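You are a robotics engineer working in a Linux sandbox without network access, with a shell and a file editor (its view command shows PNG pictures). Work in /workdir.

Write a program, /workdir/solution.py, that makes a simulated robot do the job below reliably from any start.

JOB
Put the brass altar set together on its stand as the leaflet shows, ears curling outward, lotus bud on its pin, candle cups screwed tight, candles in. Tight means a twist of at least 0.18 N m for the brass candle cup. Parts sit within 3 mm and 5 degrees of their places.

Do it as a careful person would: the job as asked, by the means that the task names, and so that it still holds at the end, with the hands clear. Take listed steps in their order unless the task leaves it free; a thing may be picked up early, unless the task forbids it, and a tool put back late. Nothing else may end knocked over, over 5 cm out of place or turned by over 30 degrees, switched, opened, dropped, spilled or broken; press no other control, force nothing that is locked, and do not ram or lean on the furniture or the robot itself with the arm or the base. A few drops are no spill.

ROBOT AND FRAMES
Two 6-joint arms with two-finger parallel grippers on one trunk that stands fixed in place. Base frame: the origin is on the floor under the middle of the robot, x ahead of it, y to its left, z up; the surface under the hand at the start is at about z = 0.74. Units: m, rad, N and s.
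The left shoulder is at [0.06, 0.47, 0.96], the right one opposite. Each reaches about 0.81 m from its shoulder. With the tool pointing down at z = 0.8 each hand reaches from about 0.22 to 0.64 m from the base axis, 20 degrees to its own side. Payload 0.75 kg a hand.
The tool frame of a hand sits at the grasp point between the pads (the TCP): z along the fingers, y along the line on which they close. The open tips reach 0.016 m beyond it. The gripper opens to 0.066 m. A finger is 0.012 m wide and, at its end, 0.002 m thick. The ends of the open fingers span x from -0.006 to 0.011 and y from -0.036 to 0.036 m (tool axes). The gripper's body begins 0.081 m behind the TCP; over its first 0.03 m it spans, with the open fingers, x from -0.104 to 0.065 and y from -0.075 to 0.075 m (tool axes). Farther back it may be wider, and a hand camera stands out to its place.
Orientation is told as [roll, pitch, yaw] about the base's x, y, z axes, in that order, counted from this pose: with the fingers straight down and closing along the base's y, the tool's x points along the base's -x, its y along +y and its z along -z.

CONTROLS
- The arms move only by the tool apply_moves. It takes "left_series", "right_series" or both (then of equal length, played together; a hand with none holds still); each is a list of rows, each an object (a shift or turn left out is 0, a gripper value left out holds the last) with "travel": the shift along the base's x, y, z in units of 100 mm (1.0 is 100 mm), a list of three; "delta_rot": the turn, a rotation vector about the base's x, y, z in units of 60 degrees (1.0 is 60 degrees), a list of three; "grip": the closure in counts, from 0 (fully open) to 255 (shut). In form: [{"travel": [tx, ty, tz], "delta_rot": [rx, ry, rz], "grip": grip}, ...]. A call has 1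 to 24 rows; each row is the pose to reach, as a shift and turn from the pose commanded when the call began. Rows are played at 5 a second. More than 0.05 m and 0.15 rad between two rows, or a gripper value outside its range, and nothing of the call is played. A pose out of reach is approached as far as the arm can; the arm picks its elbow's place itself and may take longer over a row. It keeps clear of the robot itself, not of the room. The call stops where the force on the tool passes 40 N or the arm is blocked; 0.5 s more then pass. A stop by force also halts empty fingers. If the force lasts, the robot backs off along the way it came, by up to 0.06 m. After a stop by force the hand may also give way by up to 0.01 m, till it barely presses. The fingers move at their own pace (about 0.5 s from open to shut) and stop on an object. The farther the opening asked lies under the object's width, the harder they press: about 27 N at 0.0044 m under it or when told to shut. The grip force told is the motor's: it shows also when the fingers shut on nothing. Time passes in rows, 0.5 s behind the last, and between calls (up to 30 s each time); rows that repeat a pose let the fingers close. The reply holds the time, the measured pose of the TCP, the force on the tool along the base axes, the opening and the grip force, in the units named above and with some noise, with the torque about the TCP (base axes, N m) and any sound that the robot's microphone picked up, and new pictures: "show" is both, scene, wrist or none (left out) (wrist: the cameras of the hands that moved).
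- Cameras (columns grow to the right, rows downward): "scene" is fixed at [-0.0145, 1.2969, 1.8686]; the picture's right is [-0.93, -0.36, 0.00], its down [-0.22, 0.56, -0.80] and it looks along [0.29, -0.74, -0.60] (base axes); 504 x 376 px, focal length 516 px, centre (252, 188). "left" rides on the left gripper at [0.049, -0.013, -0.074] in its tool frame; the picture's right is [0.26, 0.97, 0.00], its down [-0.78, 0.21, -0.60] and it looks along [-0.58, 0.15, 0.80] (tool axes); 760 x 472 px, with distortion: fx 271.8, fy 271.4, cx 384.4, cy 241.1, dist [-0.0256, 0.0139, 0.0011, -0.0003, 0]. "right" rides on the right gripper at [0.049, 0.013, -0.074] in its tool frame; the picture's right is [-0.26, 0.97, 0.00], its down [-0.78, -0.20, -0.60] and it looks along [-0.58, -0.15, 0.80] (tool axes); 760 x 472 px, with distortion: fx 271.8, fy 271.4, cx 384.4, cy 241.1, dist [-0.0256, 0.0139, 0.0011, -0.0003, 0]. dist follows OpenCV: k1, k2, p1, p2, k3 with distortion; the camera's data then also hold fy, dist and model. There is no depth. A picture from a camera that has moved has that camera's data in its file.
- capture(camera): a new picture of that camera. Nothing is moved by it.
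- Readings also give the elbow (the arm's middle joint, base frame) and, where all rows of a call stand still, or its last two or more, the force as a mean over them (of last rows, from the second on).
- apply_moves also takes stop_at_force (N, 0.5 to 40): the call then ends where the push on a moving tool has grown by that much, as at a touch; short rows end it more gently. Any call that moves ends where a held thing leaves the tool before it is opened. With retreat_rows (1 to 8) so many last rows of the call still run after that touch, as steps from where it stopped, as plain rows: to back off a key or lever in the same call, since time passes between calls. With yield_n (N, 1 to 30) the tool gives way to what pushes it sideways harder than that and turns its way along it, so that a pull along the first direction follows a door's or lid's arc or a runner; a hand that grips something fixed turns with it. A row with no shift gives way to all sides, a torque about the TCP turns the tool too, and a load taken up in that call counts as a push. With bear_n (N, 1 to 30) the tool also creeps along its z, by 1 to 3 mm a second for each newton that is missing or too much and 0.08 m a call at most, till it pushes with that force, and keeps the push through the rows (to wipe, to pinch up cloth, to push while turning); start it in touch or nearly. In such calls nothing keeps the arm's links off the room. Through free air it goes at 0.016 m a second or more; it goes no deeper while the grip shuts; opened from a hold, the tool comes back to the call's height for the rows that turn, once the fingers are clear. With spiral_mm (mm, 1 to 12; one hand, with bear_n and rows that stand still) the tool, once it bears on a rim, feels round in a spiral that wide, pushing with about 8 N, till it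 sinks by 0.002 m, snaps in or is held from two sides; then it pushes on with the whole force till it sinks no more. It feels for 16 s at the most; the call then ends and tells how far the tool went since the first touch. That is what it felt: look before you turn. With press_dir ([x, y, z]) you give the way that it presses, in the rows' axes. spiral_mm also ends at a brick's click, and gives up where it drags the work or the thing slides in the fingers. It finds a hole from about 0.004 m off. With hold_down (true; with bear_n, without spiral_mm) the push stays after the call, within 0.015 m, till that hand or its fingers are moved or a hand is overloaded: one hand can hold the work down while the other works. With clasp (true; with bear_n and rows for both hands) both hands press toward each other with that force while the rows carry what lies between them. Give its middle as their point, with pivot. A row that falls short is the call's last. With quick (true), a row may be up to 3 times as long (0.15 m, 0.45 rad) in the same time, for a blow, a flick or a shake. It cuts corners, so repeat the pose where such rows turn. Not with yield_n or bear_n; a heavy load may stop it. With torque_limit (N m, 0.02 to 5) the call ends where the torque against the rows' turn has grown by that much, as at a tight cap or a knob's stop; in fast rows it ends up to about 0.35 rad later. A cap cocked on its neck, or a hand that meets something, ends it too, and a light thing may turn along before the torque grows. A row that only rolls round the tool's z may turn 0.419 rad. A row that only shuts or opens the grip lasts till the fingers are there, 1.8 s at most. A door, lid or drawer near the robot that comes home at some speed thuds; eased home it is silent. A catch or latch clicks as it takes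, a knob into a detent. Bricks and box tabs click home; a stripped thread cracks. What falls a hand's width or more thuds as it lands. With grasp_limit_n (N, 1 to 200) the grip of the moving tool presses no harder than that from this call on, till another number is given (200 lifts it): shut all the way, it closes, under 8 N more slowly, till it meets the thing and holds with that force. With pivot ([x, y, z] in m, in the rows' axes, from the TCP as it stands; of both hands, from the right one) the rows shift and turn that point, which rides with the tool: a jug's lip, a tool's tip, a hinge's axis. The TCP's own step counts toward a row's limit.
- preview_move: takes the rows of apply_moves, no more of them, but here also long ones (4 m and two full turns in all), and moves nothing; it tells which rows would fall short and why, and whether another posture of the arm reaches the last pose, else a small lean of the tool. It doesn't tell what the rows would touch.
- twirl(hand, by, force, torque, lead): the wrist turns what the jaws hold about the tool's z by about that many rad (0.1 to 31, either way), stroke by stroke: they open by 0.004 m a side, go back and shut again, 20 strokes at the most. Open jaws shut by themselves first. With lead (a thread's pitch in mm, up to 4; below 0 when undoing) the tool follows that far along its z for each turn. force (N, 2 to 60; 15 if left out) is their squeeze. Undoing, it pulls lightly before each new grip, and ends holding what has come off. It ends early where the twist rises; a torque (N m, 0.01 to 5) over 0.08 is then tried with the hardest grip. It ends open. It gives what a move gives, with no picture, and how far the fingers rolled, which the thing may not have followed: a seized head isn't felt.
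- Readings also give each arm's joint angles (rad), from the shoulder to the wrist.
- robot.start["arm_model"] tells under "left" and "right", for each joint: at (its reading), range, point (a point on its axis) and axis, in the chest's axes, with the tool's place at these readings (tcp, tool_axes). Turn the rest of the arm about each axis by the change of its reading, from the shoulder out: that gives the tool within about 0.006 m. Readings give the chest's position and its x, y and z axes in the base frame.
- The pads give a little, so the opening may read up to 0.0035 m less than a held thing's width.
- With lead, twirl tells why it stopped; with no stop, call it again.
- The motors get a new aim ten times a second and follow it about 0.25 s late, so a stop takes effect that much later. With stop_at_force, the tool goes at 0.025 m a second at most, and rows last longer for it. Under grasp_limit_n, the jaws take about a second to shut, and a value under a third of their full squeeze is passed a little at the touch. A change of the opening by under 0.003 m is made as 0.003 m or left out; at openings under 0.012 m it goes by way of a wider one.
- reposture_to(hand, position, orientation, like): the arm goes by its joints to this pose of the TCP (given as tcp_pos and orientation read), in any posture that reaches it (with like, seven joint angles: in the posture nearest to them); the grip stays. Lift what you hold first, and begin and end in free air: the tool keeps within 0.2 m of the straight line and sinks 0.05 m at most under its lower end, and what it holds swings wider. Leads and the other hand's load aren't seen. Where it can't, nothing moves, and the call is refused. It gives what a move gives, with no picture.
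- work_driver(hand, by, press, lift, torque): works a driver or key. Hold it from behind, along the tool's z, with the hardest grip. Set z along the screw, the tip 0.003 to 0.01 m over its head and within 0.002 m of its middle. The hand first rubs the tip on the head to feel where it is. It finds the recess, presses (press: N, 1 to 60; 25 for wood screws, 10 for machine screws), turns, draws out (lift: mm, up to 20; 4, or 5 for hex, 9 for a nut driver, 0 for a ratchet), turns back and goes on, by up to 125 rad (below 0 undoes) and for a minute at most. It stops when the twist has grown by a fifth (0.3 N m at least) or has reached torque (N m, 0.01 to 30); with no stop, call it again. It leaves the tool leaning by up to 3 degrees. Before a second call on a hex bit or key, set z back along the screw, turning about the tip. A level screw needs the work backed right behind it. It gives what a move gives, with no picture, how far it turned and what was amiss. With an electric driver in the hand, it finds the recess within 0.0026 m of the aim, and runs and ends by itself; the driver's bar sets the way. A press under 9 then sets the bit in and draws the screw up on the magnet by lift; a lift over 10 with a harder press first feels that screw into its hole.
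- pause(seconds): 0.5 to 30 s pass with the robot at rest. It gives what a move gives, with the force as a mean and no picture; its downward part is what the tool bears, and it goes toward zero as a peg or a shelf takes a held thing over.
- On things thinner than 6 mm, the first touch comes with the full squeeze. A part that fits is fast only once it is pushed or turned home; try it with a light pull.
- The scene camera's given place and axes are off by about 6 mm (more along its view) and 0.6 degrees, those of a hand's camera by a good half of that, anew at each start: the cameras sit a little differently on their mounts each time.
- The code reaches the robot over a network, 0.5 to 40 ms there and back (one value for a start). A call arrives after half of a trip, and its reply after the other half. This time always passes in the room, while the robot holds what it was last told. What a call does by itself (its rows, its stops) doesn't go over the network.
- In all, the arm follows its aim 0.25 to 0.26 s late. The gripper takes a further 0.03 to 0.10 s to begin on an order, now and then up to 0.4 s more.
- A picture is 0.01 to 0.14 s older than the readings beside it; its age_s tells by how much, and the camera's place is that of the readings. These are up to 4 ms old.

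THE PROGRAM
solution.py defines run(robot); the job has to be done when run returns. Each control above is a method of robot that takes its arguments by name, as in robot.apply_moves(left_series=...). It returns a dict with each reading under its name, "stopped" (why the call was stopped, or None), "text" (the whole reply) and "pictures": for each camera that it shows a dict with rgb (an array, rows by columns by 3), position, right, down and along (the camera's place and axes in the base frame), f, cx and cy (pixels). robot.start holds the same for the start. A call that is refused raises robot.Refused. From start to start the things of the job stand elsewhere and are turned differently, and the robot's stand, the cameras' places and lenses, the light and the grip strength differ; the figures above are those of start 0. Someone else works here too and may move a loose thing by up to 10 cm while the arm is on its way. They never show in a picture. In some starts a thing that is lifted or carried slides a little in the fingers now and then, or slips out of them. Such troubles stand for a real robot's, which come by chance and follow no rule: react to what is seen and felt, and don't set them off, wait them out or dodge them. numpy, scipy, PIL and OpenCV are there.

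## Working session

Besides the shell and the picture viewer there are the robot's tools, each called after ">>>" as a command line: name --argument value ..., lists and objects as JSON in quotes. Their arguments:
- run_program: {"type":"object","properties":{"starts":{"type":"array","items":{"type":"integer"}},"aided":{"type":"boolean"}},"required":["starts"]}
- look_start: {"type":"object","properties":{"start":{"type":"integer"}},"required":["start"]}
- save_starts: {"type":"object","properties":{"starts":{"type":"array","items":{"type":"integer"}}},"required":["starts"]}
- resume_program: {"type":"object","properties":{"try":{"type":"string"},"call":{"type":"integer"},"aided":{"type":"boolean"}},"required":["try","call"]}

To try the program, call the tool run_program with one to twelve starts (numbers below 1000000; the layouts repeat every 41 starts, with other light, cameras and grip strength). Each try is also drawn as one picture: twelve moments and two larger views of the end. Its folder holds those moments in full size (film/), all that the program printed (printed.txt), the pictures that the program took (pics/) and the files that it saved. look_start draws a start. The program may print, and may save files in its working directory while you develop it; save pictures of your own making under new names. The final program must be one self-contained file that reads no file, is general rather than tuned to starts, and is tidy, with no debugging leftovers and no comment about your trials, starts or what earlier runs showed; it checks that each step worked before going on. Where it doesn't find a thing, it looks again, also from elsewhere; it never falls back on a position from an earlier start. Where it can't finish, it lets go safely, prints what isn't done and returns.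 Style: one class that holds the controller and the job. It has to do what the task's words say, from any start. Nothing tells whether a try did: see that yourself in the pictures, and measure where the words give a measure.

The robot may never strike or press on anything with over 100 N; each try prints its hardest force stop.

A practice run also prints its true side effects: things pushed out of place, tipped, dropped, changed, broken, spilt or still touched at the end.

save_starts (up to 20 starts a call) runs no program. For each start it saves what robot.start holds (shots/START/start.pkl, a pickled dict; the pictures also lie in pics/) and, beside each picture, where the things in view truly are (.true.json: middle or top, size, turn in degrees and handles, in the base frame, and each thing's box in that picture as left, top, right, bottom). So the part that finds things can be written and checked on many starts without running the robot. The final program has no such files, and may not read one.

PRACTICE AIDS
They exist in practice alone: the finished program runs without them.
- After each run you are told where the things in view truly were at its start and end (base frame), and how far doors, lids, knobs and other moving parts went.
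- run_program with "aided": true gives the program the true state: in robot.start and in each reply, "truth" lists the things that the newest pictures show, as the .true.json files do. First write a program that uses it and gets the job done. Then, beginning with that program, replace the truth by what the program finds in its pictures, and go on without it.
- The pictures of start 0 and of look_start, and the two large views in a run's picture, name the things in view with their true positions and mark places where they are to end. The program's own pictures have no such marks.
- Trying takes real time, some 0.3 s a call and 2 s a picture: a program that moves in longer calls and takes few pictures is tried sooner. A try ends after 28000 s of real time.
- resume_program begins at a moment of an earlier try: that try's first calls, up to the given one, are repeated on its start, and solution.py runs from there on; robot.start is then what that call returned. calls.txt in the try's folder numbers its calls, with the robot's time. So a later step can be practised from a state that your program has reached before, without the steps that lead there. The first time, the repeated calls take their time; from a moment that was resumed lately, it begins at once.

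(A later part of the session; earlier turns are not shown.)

```bash
cd /workdir; cat src/b_shapes.py src/d_grasps.py
```

```text
# ---------------------------------------------------------------- shapes of the parts (mm, origin under the middle)

TURNED = {  # convex pieces as (radius, height) outlines, and the radii of the circles on the top face
    'bell': ([[(22.8, 0), (23.1, 8.4), (18, 17.3), (9.2, 25.7)], [(9.2, 25.7), (10.6, 26.8), (10.9, 30)]], [3.5]),
    'vase': ([[(11.5, 0), (11.8, 1.5), (9.5, 4.9)], [(9.5, 4.9), (14.8, 14.4), (16.4, 22.8), (16.3, 28.6), (13.9, 33), (7.2, 39)],
              [(7.2, 39), (10.4, 42), (11, 45)]], [3.1]),
    'pan': ([[(12.4, 0), (26.4, 5.2), (28.2, 7), (28.9, 12.2), (28.8, 15)]], [26.7, 9, 3.3]),
    'neck': ([[(10, 0), (10.4, 3), (7.1, 5.2)], [(7.1, 5.2), (11.1, 7.8), (11.8, 15.9), (7.2, 19.7)],
              [(7.2, 19.7), (10.4, 21), (10.4, 24)]], [3]),
    'cup': ([[(12.2, 0), (13.1, 1.4), (13, 28)], [(13, 28), (15.6, 33.1), (15.5, 34)]], [8.1]),
    'bud': ([[(9.8, 0), (10.3, 1), (8.2, 3.4)],
             [(8.2, 3.4), (11.4, 8.2), (12.6, 16), (11.4, 23.6), (5.6, 32), (0.8, 37)]], []),
    'candle': ([[(6.5, 0), (6.5, 57.4), (3, 63)]], []),
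}
ROD_SPAN, ROD_TOP, FOOT_TOP, PLATE_TOP = 135, 161, 36, 38.8
SOCKET_SPAN, SOCKET_TOP, POT_TOP = 48.6, 62, 74
SLOTS, CANDLE_HOLES, CANDLE_SEAT, HOLDER_TOP = (12, 67.7), (-38, -82), 4, 20
THREADED = ('bell', 'vase', 'pan', 'neck')
EAR_OUTER = [(-5.3, 0), (-3.6, 11.6), (2.5, 23.6), (12, 32.9), (22, 38.9)]
EAR_INNER = [(5.4, 0), (7.4, 12.1), (12.6, 23.8), (18.5, 29.3), (23.8, 34.5)]
SIGNS = list(itertools.product((-1, 1), repeat=2))


def ring(radius, z, x=0, y=0, count=28):
    angles = np.arange(count) * 2 * np.pi / count
    return np.c_[x + radius * np.cos(angles), y + radius * np.sin(angles), np.full(count, float(z))]


def lathe(outline, x=0, y=0, count=28):
    return np.vstack([ring(radius, z, x, y, count) for radius, z in outline])


def oblong(a, b, z, x=0, y=0):
    return np.array([[x - a, y - b, z], [x + a, y - b, z], [x + a, y + b, z], [x - a, y + b, z]], float)


def block(levels, x=0, y=0):
    """A stack of oblongs, each (half length, half width, height) and, if its corners are cut, by how much."""
    return np.vstack([oblong(a - i, b - j, z, x, y) for a, b, z, *cut in levels
                      for i, j in ([(0, *cut), (*cut, 0)] if cut else [(0, 0)])])


def prism(points, half_width):
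    return np.array([[x, y, z] for x, z in points for y in (-half_width, half_width)], float)


def make_shape(solids, marks=(), rim_only=False):
    """Edges, faces and bounding primitives of a union of convex solids, with flat loops drawn on it."""
    solids = [np.asarray(solid, float) * MM for solid in solids]
    hulls = [ConvexHull(solid) for solid in solids]
    planes = [hull.equations[np.unique(hull.equations.round(5), axis=0, return_index=True)[1]] for hull in hulls]
    ends, normals = [], []
    for solid, hull in zip(solids, hulls):
        face, corner = np.nonzero(hull.neighbors > np.arange(len(hull.neighbors))[:, None])
        pairs = solid[hull.simplices[face[:, None], (corner[:, None] + [1, 2]) % 3]]
        sides = hull.equations[np.c_[face, hull.neighbors[face, corner]], :3]
        probes = pairs.mean(1, keepdims=True) + (0.4 * sides - 0.3 * sides[:, ::-1]) * MM
        buried = np.any([(probes @ plane[:, :3].T + plane[:, 3]).max(-1) < 0 for plane in planes], (0, 2))
        keep = ((sides[:, 0] * sides[:, 1]).sum(1) < 0.9999) & ~buried
        ends.append(pairs[keep])
        normals.append(sides[keep])
    sharp = [(sides[:, 0] * sides[:, 1]).sum(1) < 0.65 for sides in normals]
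    for loop in marks:
        ends.append(np.stack([loop, np.roll(loop, -1, 0)], 1) * MM)
        normals.append(np.tile(UP, (len(loop), 2, 1)))
        sharp.append(np.ones(len(loop), bool))
    low, high = np.array([s.min(0) for s in solids]), np.array([s.max(0) for s in solids])
    centres, halves, middle = (low + high) / 2, (high - low) / 2, (low.min(0) + high.max(0)) / 2
    turned = [norm((s - c)[:, :2], axis=1).max() < 1.01 * h[:2].min() for s, c, h in zip(solids, centres, halves)]
    corners = np.vstack(solids)
    return Record(solids=solids, corners=corners, planes=np.vstack(planes),
                  first=np.cumsum([0] + [len(p) for p in planes[:-1]]), ends=np.vstack(ends),
                  normals=np.vstack(normals), sharp=np.concatenate(sharp), rim_only=rim_only,
                  centres=centres, halves=halves, rounding=halves[:, 0] * turned,
                  middle=middle, radius=norm(corners - middle, axis=1).max())


def make_shapes():
    shapes = {}
    for kind, (pieces, circles) in TURNED.items():
        top = pieces[-1][-1][1]
        shapes[kind] = make_shape([lathe(piece, count=36) for piece in pieces], [ring(r, top) for r in circles])
    rods = (-ROD_SPAN, ROD_SPAN)
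    shapes['stand'] = make_shape(
        [block([(183.8 - inset, 63.9 - inset, z, 1.5)
                for inset, z in ((0.9, 7.7), (0, 9.7), (0, 22.2), (0.4, 23.7), (1.5, 24.8), (3, 25.2))]),
         block([(50.7, 38, 25.2), (50.7, 38, 28.5)]), block([(46, 32, 28.5), (46, 32, PLATE_TOP)])]
        + [lathe([(34, 25.2), (34, 29.7), (26.2, FOOT_TOP)], x, count=40) for x in rods]
        + [lathe([(2.9, FOOT_TOP), (2.9, ROD_TOP)], x, count=16) for x in rods],
        [ring(5.6, PLATE_TOP, 28 * i, 16 * j, 16) for i, j in SIGNS])
    shapes['holder'] = make_shape([block([(100, 22, 0), (100, 22, 20)])], [oblong(4, 7.2, 20, x) for x in SLOTS])
    shapes['pot'] = make_shape(
        [block([(40, 26, 47), (40, 26, POT_TOP)]), block([(35.2, 22, 25.8, 3.6), (41.5, 28, 37.6, 5.8), (42, 27.9, 48.1, 5.8)])]
        + [block([(41, 0.7, 71), (41, 0.7, 73.8)], 0, 26.5 * i) for i in (-1, 1)]
        + [block([(9.8, 10.7, 45), (9.8, 10.7, SOCKET_TOP)], 47 * i) for i in (-1, 1)]
        + [lathe(piece, 28 * i, 16 * j, 12) for i, j in SIGNS
           for piece in ([(3.6, 0), (4.4, 9.6)], [(4.4, 9.6), (6.6, 21.5), (7.3, 25.8)])],
        [oblong(36.1, 21.7, POT_TOP)] + [oblong(4.5, 6.4, SOCKET_TOP, SOCKET_SPAN * i) for i in (-1, 1)])
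    shapes['lid'] = make_shape(
        [block([(35.2, 19.8, 0), (35.2, 19.8, 6.5)]),
         block([(39.5, 26.6, 6, 5.2), (39.5, 26.6, 11.1, 5.2), (33.8, 21.3, 20, 4.5), (22.4, 14.5, 27, 5.3), (9.5, 9.5, 30.4, 2)]),
         lathe([(10.7, 27), (10.7, 39.4)]), lathe([(2.6, 39.4), (2.6, 48.5), (2, 50.3)], count=12)])
    shapes['ear'] = make_shape(
        [block([(3, 4.9, -14.5), (3.8, 6, -11.9), (3.8, 6, 0)]), prism(ring(4.8, 0, 25.9, 38.4, 16)[:, :2], 8)]
        + [prism(EAR_OUTER[i:i + 2] + EAR_INNER[i:i + 2], 7.7) for i in range(4)])
    return shapes


def finger_solids(opening):
    """Blade, heel and root of both fingers in tool axes; their inner faces close in toward the tips."""
    def slab(points):
        return np.array([[x, opening / MM / 2 + 0.099 * (15 - z) + side * thick, z]
                         for x, z, thick in points for side in (0, 1)])
    blade = slab([(-2.6, 15.3, 1.8), (7.1, 15.3, 1.8), (16.1, -30.5, 17.6), (19.5, -44, 19.7), (-26.9, -51.6, 20)])
    heel = slab([(x, z, 19.7) for x, z, _ in ring(9.6, 0, 16.5, -50, 16)])
    root = slab([(-26.9, -51.6, 19.7), (16.9, -51.6, 19.7), (16.9, -81, 21), (-22.4, -81, 21)])
    return [solid * [1, side, 1] for solid in (blade, heel, root) for side in (1, -1)]


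def distance_to(shape, points):
    """Distance of points, given in the shape's axes, from the boxes and cylinders round its pieces."""
    beyond = abs(points[..., None, :] - shape.centres) - shape.halves
    flat = np.maximum(beyond[..., :2] + shape.rounding[:, None], 0)
    side = np.hypot(flat[..., 0], flat[..., 1]) - shape.rounding
    return np.hypot(np.maximum(side, 0), np.maximum(beyond[..., 2], 0)).min(-1)


def rests(kind):
    """The poses, but for their place, in which a part is laid out on the table."""
    if kind == 'ear':
        ways = frame(8 * MM * UP, euler('X', np.array([90, -90]) * DEG))
        return (upright(0, 0, TABLE, np.arange(0, 360, 12) * DEG)[:, None] @ ways).reshape(-1, 4, 4)
    return upright(0, 0, TABLE, np.arange(0, 180, 180 if kind in TURNED else 6 if kind == 'holder' else 12) * DEG)


# ---------------------------------------------------------------- grasps and the room that a hand needs

ORDER = ('bell', 'vase', 'pan', 'neck', 'cup', 'pot', 'ear', 'lid', 'bud', 'candle')
STACK = {'bell': 36, 'vase': 66, 'pan': 111, 'neck': 126, 'cup': 150}
POT_SEAT, LID_RIM, KNOB_TOP, PIN_TOP, EAR_PEG, CUP_TOP, CUP_DEPTH = 30, 7, 39.4, 50, 14.5, 34, 18
WEIGHTS = dict(zip(ORDER, (2.9, 1.9, 1.9, 0.6, 1.1, 5.3, 0.7, 2.5, 0.9, 0.1)))
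ROUND_GRIPS = {  # height of the TCP over the part's foot and the part's width (mm), and the squeeze (N)
    'bell': (21, 46, 200), 'vase': (33, 34, 200), 'pan': (21.5, 58, 200), 'neck': (21, 24, 200), 'cup': (22, 31, 200),
    'bud': (24, 27, 200), 'candle': (50, 13, 14), 'lid': (51, 22, 200)}
BACK_OFF, LIFT, HOVER = 55 * MM, 45 * MM, 20 * MM
UNFIT, RELAY_COST, TIGHT, OPEN, ROUNDS, STEPS = 100.0, 7.0, 0.18, 0.066, 9, 36
PARK = np.array([0, -15, 100, 0, 75, 0]) * DEG
TOUR = (  # the left tool's place, tilt, inward heading and roll for each picture of the table; mirrored for the right
    (0.37, 0.17, 1, -20, -20, -10), (0.33, 0.24, 1, -15, 30, 0), (0.39, 0.28, 1, -25, 40, -10),
    (0.35, 0.21, 1, -25, 80, -10), (0.48, 0.27, 1, -20, 70, 10), (0.48, 0.25, 1, -25, 90, -30),
    (0.44, 0.40, 1, -15, 60, -30), (0.40, 0.28, 1.02, 25, 55, 0))
PAD = np.array([2, 0, 9.5])
STEP_UNITS = np.repeat([MM, DEG], 3)
IN_HAND = np.array([1.5, 0.6, 1.5, 1, 3, 1.5]) * STEP_UNITS
CREEP = np.array([0.5, 0.2, 0.5, 0.3, 1.5, 0.3]) * STEP_UNITS
SLIDE = np.array([5, 1, 5, 4, 14, 4]) * STEP_UNITS
SEARCH = np.array([(x, y, 0, 0, 0, yaw) for x, y, yaw in (
    (0, 0, 0), (0, 0, 0), (0, 0, 4), (0, 0, -4), (1.5, 0, 0), (-1.5, 0, 0), (0, 1.5, 0), (0, -1.5, 0))]) * STEP_UNITS


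def pad_grasp(point, closing, approach, pad=PAD):
    """The tool pose that lays a point of the pads, given in mm, on a point of a part."""
    axes = np.c_[np.cross(closing, approach), closing, approach]
    return frame((point - axes @ pad) * MM, axes)


def make_grasps(kind):
    """Tool poses in the part's frame, with the part's width, the squeeze and a dislike for each."""
    grasps = []
    if kind in ROUND_GRIPS:
        height, width, squeeze = ROUND_GRIPS[kind]
        tilts = np.array([0, 12, 22, 30, 37, 44, 51, 58] + [68, 78] * (kind == 'candle')) * DEG
        for tilt, heading in itertools.product(tilts, np.arange(0, 180, 15 if kind == 'lid' else 180) * DEG):
            ahead = 7 * np.sin(tilt) - 2 * np.cos(tilt)
            pose = upright(0, 0, 0, heading) @ frame(np.array([-ahead, 0, height]) * MM, pointing(tilt, 0))
            grasps.append((pose, width, squeeze, (tilt - 40 * DEG) ** 2))
    elif kind == 'pot':
        for tilt in np.arange(-40, 41, 10) * DEG:
            _, closing, approach = pointing(tilt, 0).T
            grasps.append((pad_grasp(np.array([0, 0, 57]), closing, approach, (2, 0, 12)), 55, 200, tilt ** 2))
        for tilt, side in itertools.product(np.arange(0, 41, 10) * DEG, (-1, 1)):
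            _, closing, approach = pointing(tilt, side * np.pi / 2).T
            point = np.array([46.6, side * 10 * np.sin(tilt), 55 + 7 * np.sin(tilt)])
            grasps.append((pad_grasp(point, closing, approach, (2, 0, 12)), 21, 200, 2.5))
    else:
        normal, along, side = euler('Y', 23 * DEG)[:, 0], euler('Y', 23 * DEG)[:, 2], np.array([0, 1, 0])
        for sign, angle in itertools.product((-1, 1), np.arange(-105, 106, 15) * DEG):
            approach = np.sin(angle) * side - np.cos(angle) * along
            inset = np.sign(angle) * 4.5 * abs(np.sin(2 * angle))
            grasps.append((pad_grasp(np.array([4.8, -inset, 18.1]), sign * normal, approach), 11, 200, 0.3))
            if abs(angle) < 70 * DEG:
                pose = pad_grasp(np.array([4.8, 0, 18.1]), sign * side, pointing(angle, 0)[:, 2])
                curl_hides_peg = pose[0, 0] > 0
                grasps.append((pose, 16, 200, 0.3 * angle ** 2 + 2 * curl_hides_peg))
    poses, widths, squeezes, dislikes = map(np.array, zip(*grasps))
    yaws = np.arange(0, 360, 7.5 if kind in TURNED else 360 if kind == 'ear' else 180) * DEG
    return Record(poses=poses, widths=widths * MM, squeezes=squeezes, dislikes=dislikes, turns=upright(0, 0, 0, yaws))


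def hand_spheres():
    """Spheres that fill the shut hand: centres, radii, and the side to which each moves as the hand opens."""
    spheres = []
    for z, side in itertools.product((14.5, 10, 5, 0, -7, -15, -25, -37, -51, -68), (-1, 1)):
        radius = min(1.2 + 0.17 * (15 - z), 10)
        low, high = max(-4 - 0.34 * (15 - z), -27) + radius, min(9 + 0.22 * (15 - z), 25) - radius
        spheres += [(x, side * (radius + 0.099 * (15 - z)), z, radius, side) for x in np.linspace(low, high, 3)]
    spheres += [(0, y, -98, 24, 0) for y in (-56, -28, 0, 28, 56)]
    spheres += [(x, y, z, radius, 0) for y in (-12, 12)
                for x, z, radius in ((48, -92, 24), (24, -100, 24), (-40, -112, 25), (-80, -113, 28))]
    spheres += [(0, 0, z, 45, 0) for z in (-135, -170, -205)]
    spheres = np.array(spheres, float)
    return Record(centres=spheres[:, :3] * MM, radii=spheres[:, 3] * MM, sides=spheres[:, 4])


HAND = hand_spheres()


def arm_spheres(arm, q, openings):
    """Centres and radii of spheres on the hand and the forearm."""
    tools = true_pose(arm, q)
    centres = HAND.centres + np.multiply.outer(np.multiply.outer(openings, HAND.sides), [0, 0.5, 0])
    wrist = tools[..., :3, 3] - arm.hand * tools[..., :3, 2]
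    fore = euler('ZY', q[..., 0], q[..., 1] + q[..., 2])[..., 2]
    forearm = wrist[..., None, :] - fore[..., None, :] * np.array([0.05, 0.1, 0.16])[:, None]
    return np.concatenate([carry(tools, centres), forearm], -2), np.r_[HAND.radii, [0.04] * 3]


def clearances(centres, radii, obstacles, far=0.03):
    """For each obstacle, the least distance of each set of spheres from it, up to `far`."""
    gaps = []
    for shape, pose in obstacles:
        points = (centres - pose[:3, 3]) @ pose[:3, :3]
        low, high = shape.corners.min(0), shape.corners.max(0)
        near = (abs(points - (low + high) / 2) < (high - low) / 2 + radii[:, None] + far).all(-1)
        distance = np.full(near.shape, np.inf)
        distance[near] = distance_to(shape, points[near])
        gaps.append(np.minimum((distance - radii).min(-1), far))
    return np.array(gaps)


def strain(arm, q):
    """How awkward joint paths (paths, waypoints, joints) are for straight moves; UNFIT where they can't be done."""
    bend, pitch = q[..., 2] - arm.crank, abs(q[..., 4])
    margin = np.minimum(q - arm.limits[0], arm.limits[1] - q).min(-1)
    unfit = ((bend < 16 * DEG) | (bend > 150 * DEG) | (pitch < 12 * DEG) | (margin < 1.2 * DEG)).any(-1)
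    unfit |= (abs(np.diff(q[..., 3::2], axis=-2)) > 55 * DEG).any((-2, -1))
    cost = (np.maximum(50 * DEG - bend, 0) / (25 * DEG)) ** 2 + (np.maximum(bend - 120 * DEG, 0) / (20 * DEG)) ** 2
    cost += (np.maximum(30 * DEG - pitch, 0) / (14 * DEG)) ** 2 + 0.1 * (q[..., 3] ** 2 + q[..., 5] ** 2)
    cost += (np.maximum(8 * DEG - margin, 0) / (7 * DEG)) ** 2
    return np.where(unfit, UNFIT, cost.max(-1))


def handling_path(tools, away, rise):
    """The waypoints of a grasp or a release: along `away` while empty, straight up and down while loaded."""
    empty = [shifted(tools, share * BACK_OFF * away) for share in (1, 0.45, 0)]
    return np.stack(empty + [shifted(tools, share * rise * UP) for share in (0.3, 0.65, 1)], -3)


def open_for(width):
    return np.minimum(width + 16 * MM, OPEN)
```

```bash
cd /workdir; cat src/g_plan.py
```

```text
    # ------------------------------------------------------------ planning

    def obstacles(self, without=()):
        return self.scenery(without) + self.fixtures

    def path_costs(self, arm, paths, openings, obstacles):
        """Costs of straight paths (paths, waypoints) of the tool."""
        key = joints_for(arm, paths[:, paths.shape[1] // 2])
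        q = joints_for(arm, paths, key[:, None])
        costs = strain(arm, q)
        fit = costs < UNFIT
        if fit.any():
            centres, radii = arm_spheres(arm, q[fit], np.broadcast_to(openings, q.shape[:2])[fit])
            gaps = clearances(centres, radii, obstacles, 0.015).min(-1)
            blocked = (gaps < 0.5 * MM).any(0) | ((centres[..., 2] - radii).min((1, 2)) < TABLE)
            costs[fit] = np.where(blocked, UNFIT, costs[fit] + 2 * ((1 - gaps / 0.015) ** 3).sum(0))
        return costs

    def handlings(self, arm, thing, pose, rise, grasps=None):
        """For each grasp, the least cost of taking or leaving the thing at a pose, and the tool's path for it."""
        grasps = grasps or self.grasps[thing.kind]
        tools = pose @ grasps.turns[:, None] @ grasps.poses
        aways = [-tools[..., :3, 2]] + [pose[:3, 2]] * (thing.kind != 'ear')
        paths = np.concatenate([handling_path(tools, away, rise) for away in aways])
        widths = np.tile(grasps.widths, len(paths))[:, None]
        costs = self.path_costs(arm, paths.reshape(-1, 6, 4, 4), np.where(np.arange(6) < 3, open_for(widths), widths),
                                self.obstacles([thing])).reshape(paths.shape[:2])
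        costs[len(tools):] += 0.3
        return costs.min(0), paths[costs.argmin(0), np.arange(costs.shape[1])]

    def mounted(self, kind):
        return [thing for thing in self.things if thing.kind == kind and thing.done]

    def seats(self, kind):
        """The free places for parts of a kind, each on its parent, with the depth to which a part goes in."""
        if kind in STACK:
            places = [(self.stand, side * ROD_SPAN, STACK[kind], ROD_TOP - STACK[kind]) for side in (-1, 1)]
        elif kind == 'pot':
            places = [(self.stand, 0, POT_SEAT, PLATE_TOP - POT_SEAT)]
        elif kind == 'ear':
            places = [(pot, side * SOCKET_SPAN, SOCKET_TOP, EAR_PEG) for pot in self.mounted('pot') for side in (-1, 1)]
        elif kind == 'lid':
            places = [(pot, 0, POT_TOP - LID_RIM, LID_RIM) for pot in self.mounted('pot')]
        elif kind == 'bud':
            places = [(lid, 0, KNOB_TOP, PIN_TOP - KNOB_TOP) for lid in self.mounted('lid')]
        else:
            places = [(cup, 0, CUP_TOP - CUP_DEPTH, CUP_DEPTH) for cup in self.mounted('cup')]
        seats = [Record(parent=parent, local=upright(x * MM, 0, z * MM, np.pi * (x < 0)), depth=depth * MM)
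                 for parent, x, z, depth in places]
        return [seat for seat in seats
                if all(norm(gap(place_of(thing), place_of(seat))[:3]) > 0.02 for thing in self.mounted(kind))]

    def best_move(self, thing, takes, seat):
        """The cheapest way to bring a thing to a seat in one grasp, given each arm's ways to take it."""
        moves = [Record(cost=UNFIT)]
        for arm, (costs, paths) in takes:
            if costs.min() < UNFIT:
                leave = self.handlings(arm, thing, place_of(seat), seat.depth + HOVER)[0]
                total = costs + leave + self.grasps[thing.kind].dislikes
                i = total.argmin()
                moves.append(Record(cost=total[i], thing=thing, arm=arm, grasp=i, path=paths[i], seat=seat))
        return min(moves, key=lambda move: move.cost)

    def takes(self, thing, pose=None):
        pose = place_of(thing) if pose is None else pose
        return [(arm, self.handlings(arm, thing, pose, LIFT)) for arm in self.arms]

    def free_spots(self, thing):
        """Places on the table with room for the thing, the roomiest and best within reach of both arms first."""
        spots = self.table[(self.table[:, 0] < 0.66) & (abs(self.table[:, 1]) < 0.4)]
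        width = norm(thing.shape.corners[:, :2], axis=1).max() if thing.kind != 'ear' else 0.04
        room = clearances(spots[:, None] + (TABLE + 0.015) * UP, np.array([width]), self.obstacles([thing]), 0.05).min(0)
        reach = np.max([norm(spots[:, :2] - arm.shoulder[:2], axis=1) for arm in self.arms], 0)
        chosen = []
        for i in np.argsort(reach - 2 * room):
            if room[i] > 0.01 and all(norm(spots[i] - spot) > 0.04 for spot in chosen):
                chosen.append(spots[i])
        return chosen

    def best_relay(self, thing, takes, seat):
        """The cheapest way to set a thing down where it can be taken anew and brought to its seat."""
        best, pose = Record(cost=UNFIT), place_of(thing)
        rest = max(rests(thing.kind), key=lambda rest: rest[2, :3] @ pose[2, :3])
        leaves = [self.handlings(arm, thing, place_of(seat), seat.depth + HOVER)[0] + self.grasps[thing.kind].dislikes
                  for arm in self.arms]
        yaws = np.arange(0, 360 // len(self.grasps[thing.kind].turns), 30) * DEG
        for tried, spot in enumerate(self.free_spots(thing)[:40]):
            if best.cost < 3 + tried / 2:
                break
            for yaw in yaws:
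                halt = Record(parent=None, local=upright(*spot, yaw) @ rest, depth=0.0)
                ways = self.takes(thing, halt.local)
                onward = min((costs + leave).min() for (_, (costs, _)), leave in zip(ways, leaves))
                for (arm, (costs, paths)), (_, (there, _)) in zip(takes, ways):
                    total = costs + there + self.grasps[thing.kind].dislikes + onward
                    i = total.argmin()
                    if total[i] < best.cost:
                        best = Record(cost=total[i], thing=thing, arm=arm, grasp=i, path=paths[i], seat=halt)
        return best

    def next_move(self, kind):
        """Shares the loose parts of a kind out among their seats and tells the best move to make now."""
        parts, seats = [thing for thing in self.things if thing.kind == kind and not thing.done], self.seats(kind)
        if not parts:
            raise RuntimeError(f'a {kind} does not show')
        takes = [self.takes(part) for part in parts]
        moves = [[self.best_move(part, ways, seat) for seat in seats] for part, ways in zip(parts, takes)]
        costs = np.array([[min(move.cost, 30) + 3 * norm(gap(place_of(part), place_of(seat))[:3])
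                           for move, seat in zip(row, seats)] for row, part in zip(moves, parts)])
        pairs = sorted(zip(*linear_sum_assignment(costs)), key=lambda pair: costs[pair])
        for i, j in pairs + [(i, j) for i in range(len(parts)) for j in range(len(seats)) if (i, j) not in pairs]:
            move = moves[i][j]
            if move.cost > RELAY_COST:
                relay = self.best_relay(parts[i], takes[i], seats[j])
                move = relay if relay.cost + RELAY_COST / 2 < move.cost else move
            if move.cost < UNFIT:
                return move
        raise RuntimeError(f'no way found to bring a {kind} to its place')

    def best_stroke(self, cup):
        """The arm, the half angle and the middle tool pose of the best stroke about a cup's axis."""
        grasps, strokes, place = self.grasps['cup'], [], place_of(cup)[:3, 3]
        holds = (grasps.turns[:, None] @ grasps.poses).reshape(-1, 4, 4)
        entries = handling_path(upright(*place) @ holds, -holds[:, :3, 2], 0)[:, :3]
        for arm, half in itertools.product(self.arms, np.array([110, 80, 60, 42, 30]) * DEG):
            sweeps = upright(*place, np.linspace(half, -half, 7)) @ holds[:, None]
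            costs = np.max([self.path_costs(arm, paths, open_for(grasps.widths[0]), self.obstacles([cup]))
                            for paths in (entries, sweeps)], 0) + 3 / half + 5 * norm(holds[:, :2, 2], axis=1)
            i = costs.argmin()
            strokes.append(Record(cost=costs[i], cup=cup, arm=arm, half=half, hold=holds[i], path=entries[i]))
        return min(strokes, key=lambda stroke: stroke.cost)

    def route(self, arm, goal):
        """Joint waypoints to `goal` that keep the hand, and what it holds, clear of everything."""
        def lifted(q, height):
            pose = true_pose(arm, q)
            via = joints_for(arm, shifted(pose, max(height - pose[2, 3], 0) * UP), q)
            via[2] = max(via[2], min(q[2], arm.crank + 25 * DEG))
            return np.clip(via, *(arm.limits + [[0.1], [-0.1]]))

        def room(points):
            q = np.vstack([np.linspace(a, b, int(abs(b - a).max() / (1.5 * DEG)) + 2) for a, b in zip(points, points[1:])])
            centres, radii = arm_spheres(arm, q, np.full(len(q), arm.opening))
            if arm.held:
                shape = arm.held.shape
                centres = np.concatenate([centres, carry(true_pose(arm, q) @ arm.held.local, shape.centres)], 1)
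                radii = np.r_[radii, norm(shape.halves[:, 1:], axis=1) + shape.halves[:, 0] - shape.halves[:, 1]]
            gaps = clearances(centres, radii, self.obstacles([arm.held]), 0.04).min(0)
            gaps = np.minimum(gaps, (centres[..., 2] - radii).min(1) - TABLE)
            tips = centres[:, 0]
            wanted = [gaps[i] - 2 * MM + 0.15 * norm(tips - tips[i], axis=1) for i in (0, -1)]
            return (gaps - np.minimum(np.minimum(*wanted), 0.035)).min()

        best = (-np.inf, [])
        for heights in sorted(itertools.product((0, 0.93, 1.0, 1.08), repeat=2), key=sum):
            points = [arm.q]
            for q in (lifted(arm.q, heights[0]), lifted(goal, heights[1])):
                if min(abs(q - points[-1]).max(), abs(q - goal).max()) > 2 * DEG:
                    points.append(q)
            points.append(goal)
            best = max(best, (room(points), points[1:]), key=lambda entry: entry[0])
            if best[0] >= 0:
                break
        return best[1]
```

```bash
cd /workdir; cat src/e_estimate.py src/f_find.py
```

```text
# ---------------------------------------------------------------- the job

def place_of(member):
    """The pose in the base frame of a member whose own pose is told in its parent's frame."""
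    return member.local if member.parent is None else place_of(member.parent) @ member.local


def doubt(across, up=0.1, lean=0.1, yaw=0.1):
    """Standard deviations of a pose, from mm and degrees."""
    return np.array([across * MM, across * MM, up * MM, lean * DEG, lean * DEG, yaw * DEG])


def leeway(thing, doubts):
    """A root of the covariance that doubts about a thing's pose make; a held thing turns about the pads."""
    held = thing.parent is not None and thing.parent.kind == 'arm'
    return lever((thing.local[:3, 3] - PAD * MM) * held) * doubts


class AltarJob:
    """Keeps a joint estimate of the arms' errors and the parts' poses, and assembles the set with it."""

    def __init__(self, robot):
        self.robot, self.shapes, self.reply = robot, make_shapes(), robot.start
        self.grasps = {kind: make_grasps(kind) for kind in ORDER}
        self.members, self.things, self.spread = [], [], np.zeros((0, 0))
        self.arms = [self.enrol_arm(side) for side in ('left', 'right')]
        self.stand = self.enrol_thing('stand', upright(0.52, 0, TABLE, np.pi / 2), doubt(30, yaw=6))
        trunk = [lathe([(95, 0), (95, 260)], *arm.shoulder[:2] / MM) for arm in self.arms]
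        self.fixtures = [(make_shape(trunk + [block([(186, 650, 0), (186, 650, 104)])]), upright(0, 0, TABLE))]
        self.surveys = 0
        self.read(robot.start)

    # ------------------------------------------------------------ the estimate

    def enrol(self, doubts, **fields):
        first = len(self.spread)
        self.spread = block_diag(self.spread, np.diag(doubts ** 2))
        self.members.append(Record(slot=slice(first, len(self.spread)), **fields))
        return self.members[-1]

    def enrol_arm(self, side):
        start = self.robot.start
        arm = self.enrol(ARM_DOUBT, kind='arm', parent=None, errors=np.zeros(len(ARM_DOUBT)),
                         **vars(make_arm(side, start)))
        self.load(arm, None)
        arm.q, pose = read_arm(arm, start)
        arm.aim = arm.q
        arm.camera = self.enrol(doubt(3, 3, 0.25, 0.25), kind='camera', parent=arm,
                                local=inv(pose) @ camera_pose(start['pictures'][side]))
        return arm

    def enrol_thing(self, kind, pose, doubts):
        self.things.append(self.enrol(doubts, kind=kind, shape=self.shapes[kind], parent=None, local=pose, done=False,
                                      twist=0.0))
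        return self.things[-1]

    def restate(self, thing, pose, doubts, parent=None):
        """Forgets what was known of a thing's pose; the doubts are told in its parent's axes."""
        thing.parent, thing.local = parent, pose if parent is None else inv(place_of(parent)) @ pose
        self.spread[thing.slot], self.spread[:, thing.slot] = 0, 0
        self.loosen(thing, doubts)

    def locate(self, arm, q):
        """Takes new joint readings; the part of the arm's error that no model explains fades with the distance."""
        kept = np.exp(-norm(q - arm.q))
        slack = np.arange(len(self.spread))[arm.slot][SLACK]
        self.spread[slack] *= kept
        self.spread[:, slack] *= kept
        self.spread[slack, slack] += (1 - kept ** 2) * ARM_DOUBT[SLACK] ** 2
        arm.errors[SLACK] *= kept
        arm.q, arm.local = q, true_pose(arm, q)
        changed = np.array([true_pose(arm, q, errors) for errors in arm.errors + 1e-5 * np.eye(len(arm.errors))])
        arm.slopes = gap(changed, arm.local).T / 1e-5

    def motion(self, member, point):
        """The step of a member about a point, in base axes, for a unit step of each unknown."""
        slopes = np.zeros((6, len(self.spread)))
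        while member is not None:
            pose = place_of(member)
            own = member.slopes if member.kind == 'arm' else np.kron(np.eye(2), (pose @ inv(member.local))[:3, :3])
            slopes[:, member.slot], member = lever(point - pose[:3, 3]) @ own, member.parent
        return slopes

    def correct(self, link, spread, step, information):
        """Kalman update with a fitted step of the six combinations of unknowns in `link`."""
        gain = self.spread @ link.T
        change = gain @ np.linalg.solve(spread, step)
        self.spread -= gain @ np.linalg.solve(np.eye(6) + information @ spread, information) @ gain.T
        for member in self.members:
            if member.kind == 'arm':
                member.errors += change[member.slot]
                member.local = true_pose(member, member.q)
            else:
                member.local = nudged(member.local, change[member.slot])

    def take_view(self, arm):
        """The arm's newest picture, without the fingers' part of it."""
        view = make_view(self.reply['pictures'][arm.side])
        view.arm, view.q, view.opening = arm, arm.q, arm.opening
        self.mask_fingers(view)
        return view

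    def mask_fingers(self, view):
        view.pose = place_of(view.arm.camera)
        covered = silhouette(view, [solid * MM for solid in finger_solids(view.opening)], view.arm.local)
        view.free = cv2.erode(1 - covered, np.ones((7, 7)), borderValue=0).astype(np.float32)

    def scenery(self, without=()):
        return [(thing.shape, place_of(thing)) for thing in self.things if thing not in without]

    def loosen(self, thing, doubts):
        self.spread[thing.slot, thing.slot] += leeway(thing, doubts) @ leeway(thing, doubts).T

    def measure(self, view, thing, slack=0.0, tries=1):
        """Fits one thing in a view, within the estimate's doubts and any slack beyond them."""
        view.pose, pose = place_of(view.arm.camera), place_of(thing)
        link = self.motion(thing, pose[:3, 3]) - self.motion(view.arm.camera, pose[:3, 3])
        distance, own = norm(pose[:3, 3] - view.pose[:3, 3]), link[:, thing.slot] @ leeway(thing, slack)
        error = np.repeat([0.1 * MM + distance / 1000, 0.2 * MM / thing.shape.radius], 3)
        spread = link @ self.spread @ link.T + np.diag(error ** 2) + own @ own.T
        return Record(link=link, spread=spread, **vars(fit(view, thing.shape, pose, spread, self.scenery([thing]), tries)))

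    def observe(self, view, thing, least=0.35, slack=None):
        """Corrects the estimate by one thing if enough of its edges show; with slack, the thing may have moved."""
        found = self.measure(view, thing)
        if slack is not None:
            moved = self.measure(view, thing, slack, 4)
            if moved.support > max(found.support + 0.08, 0.35) and moved.count > 0.6 * found.count:
                self.loosen(thing, slack)
                found = moved
        found.taken = found.support > least and found.surprise < 6
        if found.taken:
            self.correct(found.link, found.spread, found.step, found.information)
            view.pose = place_of(view.arm.camera)
        return found

    def calibrate_camera(self, arm, views):
        """Finds the camera's place on the hand from the open fingers, which stand still in its pictures."""
        still = np.percentile([view.rgb for view in views], 80, axis=0)
        view = make_view(dict(self.robot.start['pictures'][arm.side], rgb=still))
        view.foreground = np.clip((110 - still[..., 1]) / 60, 0, 1).astype(np.float32)
        fingers = make_shape(finger_solids(views[0].opening)[:4], rim_only=True)
        view.arm = arm
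        return self.observe(view, self.enrol(doubt(0.1), kind='fingers', shape=fingers, parent=arm, local=frame()))

    # ------------------------------------------------------------ finding things

    def revisit(self, view):
        self.locate(view.arm, view.q)
        view.pose = place_of(view.arm.camera)

    def spot_stand(self, view):
        """The best pose for the stand's board in one view, by foreground on it and table round it, and its score."""
        x, y, yaw = lattice((0.24, 0.02), (0.36, 0.02), (90 * DEG, 10 * DEG)).T
        poses = upright(x + 0.52, y, TABLE, yaw + np.pi / 2)
        inside = np.c_[lattice((168, 42), (48, 48)), np.full(27, 24)] * MM
        around = np.linspace(oblong(208, 88, 12), np.roll(oblong(208, 88, 12), 1, 0), 8, endpoint=False) * MM
        signed = (view.foreground - 0.5) * view.free
        score = (sample(signed, project(view, carry(poses, inside))).mean(1)
                 - sample(signed, project(view, carry(poses, around.reshape(-1, 3)))).mean(1))
        return score.max(), poses[score.argmax()]

    def find_stand(self, views):
        """Finds the stand and, from how it shows in all views, the errors of both arms."""
        spots = []
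        for view in views:
            self.revisit(view)
            self.mask_fingers(view)
            spots.append(self.spot_stand(view))
        order = np.argsort([-score for score, _ in spots])
        self.restate(self.stand, spots[order[0]][1], doubt(30, yaw=6))
        for i in order:
            self.revisit(views[i])
            self.observe(views[i], self.stand)

    def explain(self, views, things):
        """Takes the things' silhouettes out of what is still to be explained in the views."""
        for view, thing in itertools.product(views, things):
            view.unexplained = view.unexplained * (1 - cv2.dilate(silhouette(view, thing.shape.solids, place_of(thing)), None))

    def candidates(self, views, kind, rests, count):
        """The likeliest poses of a kind of part among its ways to rest on the table, each with its score."""
        shape, maps, peaks, found = self.shapes[kind], {}, [], []
        for rest in rests:
            corners = carry(rest, shape.corners)
            level = round(corners[(norm(corners[:, :2], axis=1) + 0.02 * corners[:, 2]).argmax(), 2], 2)
            if level not in maps:
                maps[level] = occupancy(views, level)
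            answer = cv2.filter2D(maps[level], -1, footprint(shape, rest[:3, :3]))
            top = (answer == cv2.dilate(answer, np.ones((13, 13)))) & (answer > 0.12)
            peaks += [(value, shifted(rest, point)) for value, point in zip(answer[top], GROUND[top])]
        for _, pose in sorted(peaks, key=lambda peak: -peak[0])[:count]:
            near, others = clearest(views, pose[:3, 3]), self.scenery()
            for size in (2.5, 1):
                x, y, yaw = lattice(*[(3 * size * MM, size * MM)] * 2, (3.2 * size * DEG * (len(rests) > 1), 1.6 * size * DEG)).T
                poses = nudged(pose, np.c_[x, y, np.zeros((len(x), 3)), yaw])
                scores = match(near, shape, poses, others)[0]
                pose = poses[scores.argmax()]
            bonus = 0.3 * (bore_shows(near, shape, pose) - 0.5) if kind in THREADED and pose[2, 2] > 0.9 else 0
            found.append(Record(kind=kind, pose=pose, score=scores.max() + bonus))
        return found

    def pick_out(self, views, kinds, found):
        """Shares the candidates' places out among the wanted kinds; None for one that doesn't show."""
        places = []
        for entry in sorted(found, key=lambda entry: -entry.score):
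            middle = carry(entry.pose, self.shapes[entry.kind].middle[None])[0, :2]
            place = next((place for place in places if norm(place['middle'] - middle) < 0.022), None)
            if place is None:
                places.append({'middle': middle, entry.kind: entry})
            else:
                place.setdefault(entry.kind, entry)
        scores = np.array([[place[kind].score if kind in place else 0 for place in places] + [0.4] * len(kinds)
                           for kind in kinds])
        return [places[j][kinds[i]] if j < len(places) else None for i, j in zip(*linear_sum_assignment(-scores))]

    def stock_holder(self, views, holder):
        """Turns the holder's model so that what stands in it fits, and adds those candles and ears."""
        near = clearest(views, holder.local[:3, 3], 9)

        def score(kind, pose):
            x, y = lattice(*[(3 * MM, MM)] * 2).T
            return match(near, self.shapes[kind], shifted(pose, np.c_[x, y, 0 * x]), self.scenery(), (edginess,))[0].max()

        def stock(base):
            places = [[('candle', base @ upright(x * MM, 0, CANDLE_SEAT * MM))] for x in CANDLE_HOLES]
            places += [[('ear', base @ upright(x * MM, 0, HOLDER_TOP * MM, yaw)) for yaw in (0, np.pi)] for x in SLOTS]
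            found = [max((Record(kind=kind, pose=pose, score=score(kind, pose)) for kind, pose in ways),
                         key=lambda entry: entry.score) for ways in places]
            return base, [entry for entry in found if entry.score > 0.4]

        holder.local, found = max(stock(holder.local), stock(holder.local @ upright(0, 0, 0, np.pi)),
                                  key=lambda way: sum(entry.score for entry in way[1]))
        for entry in found:
            self.restate(self.enrol_thing(entry.kind, entry.pose, doubt(1)), entry.pose, doubt(0.7, 0.3, 1.5, 2), holder)

    def find_parts(self, views):
        """Finds the holder and the parts that are not yet in place, the large ones first."""
        for view in views:
            self.revisit(view)
            view.unexplained = view.free
        self.explain(views, self.things)
        for group in (['holder'], ['pot', 'lid'], ['bud'] + 2 * [*THREADED, 'cup'], ['ear'] * 2):
            kinds, known = list(group), len(self.things)
            for thing in self.things:
                if thing.kind in kinds:
                    kinds.remove(thing.kind)
            found = [entry for kind in dict.fromkeys(kinds) for entry in self.candidates(views, kind, rests(kind), 14)]
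            for entry in filter(None, self.pick_out(views, kinds, found) if kinds else []):
                thing = self.enrol_thing(entry.kind, entry.pose, doubt(3, yaw=3))
                if entry.kind == 'holder':
                    self.stock_holder(views, thing)
            self.explain(views, self.things[known:])

    def refine(self, views):
        for view in views:
            self.revisit(view)
            for thing in sorted(self.things, key=lambda thing: -thing.shape.radius):
                self.observe(view, thing)

    def map_table(self, views):
        """Notes the table's top, and the leaflet behind the stand as an obstacle."""
        filled = occupancy(views, TABLE)
        labels, stats = cv2.connectedComponentsWithStats((filled < 0.04).astype(np.uint8))[1:3]
        rim = ConvexHull(GROUND[labels == 1 + stats[1:, cv2.CC_STAT_AREA].argmax()][:, :2]).equations
        spots = GROUND[::4, ::4].reshape(-1, 3)
        self.table = spots[(spots[:, :2] @ rim[:, :2].T + rim[:, 2]).max(1) < -0.045]
        x, y = self.stand.local[:2, 3]
        behind = np.median(filled[:, abs(GROUND[0, :, 1] - y) < 0.18], axis=1) * (GROUND[:, 0, 0] > x + 0.09)
        foot = np.append(GROUND[behind > 0.1, 0, 0], GROUND[-1, 0, 0])[0]
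        leaflet = make_shape([block([(50, 240, z), (50, 240, z + 50)], 40 + z / 4) for z in range(0, 300, 50)])
        self.fixtures.append((leaflet, upright(foot, y, TABLE)))
```

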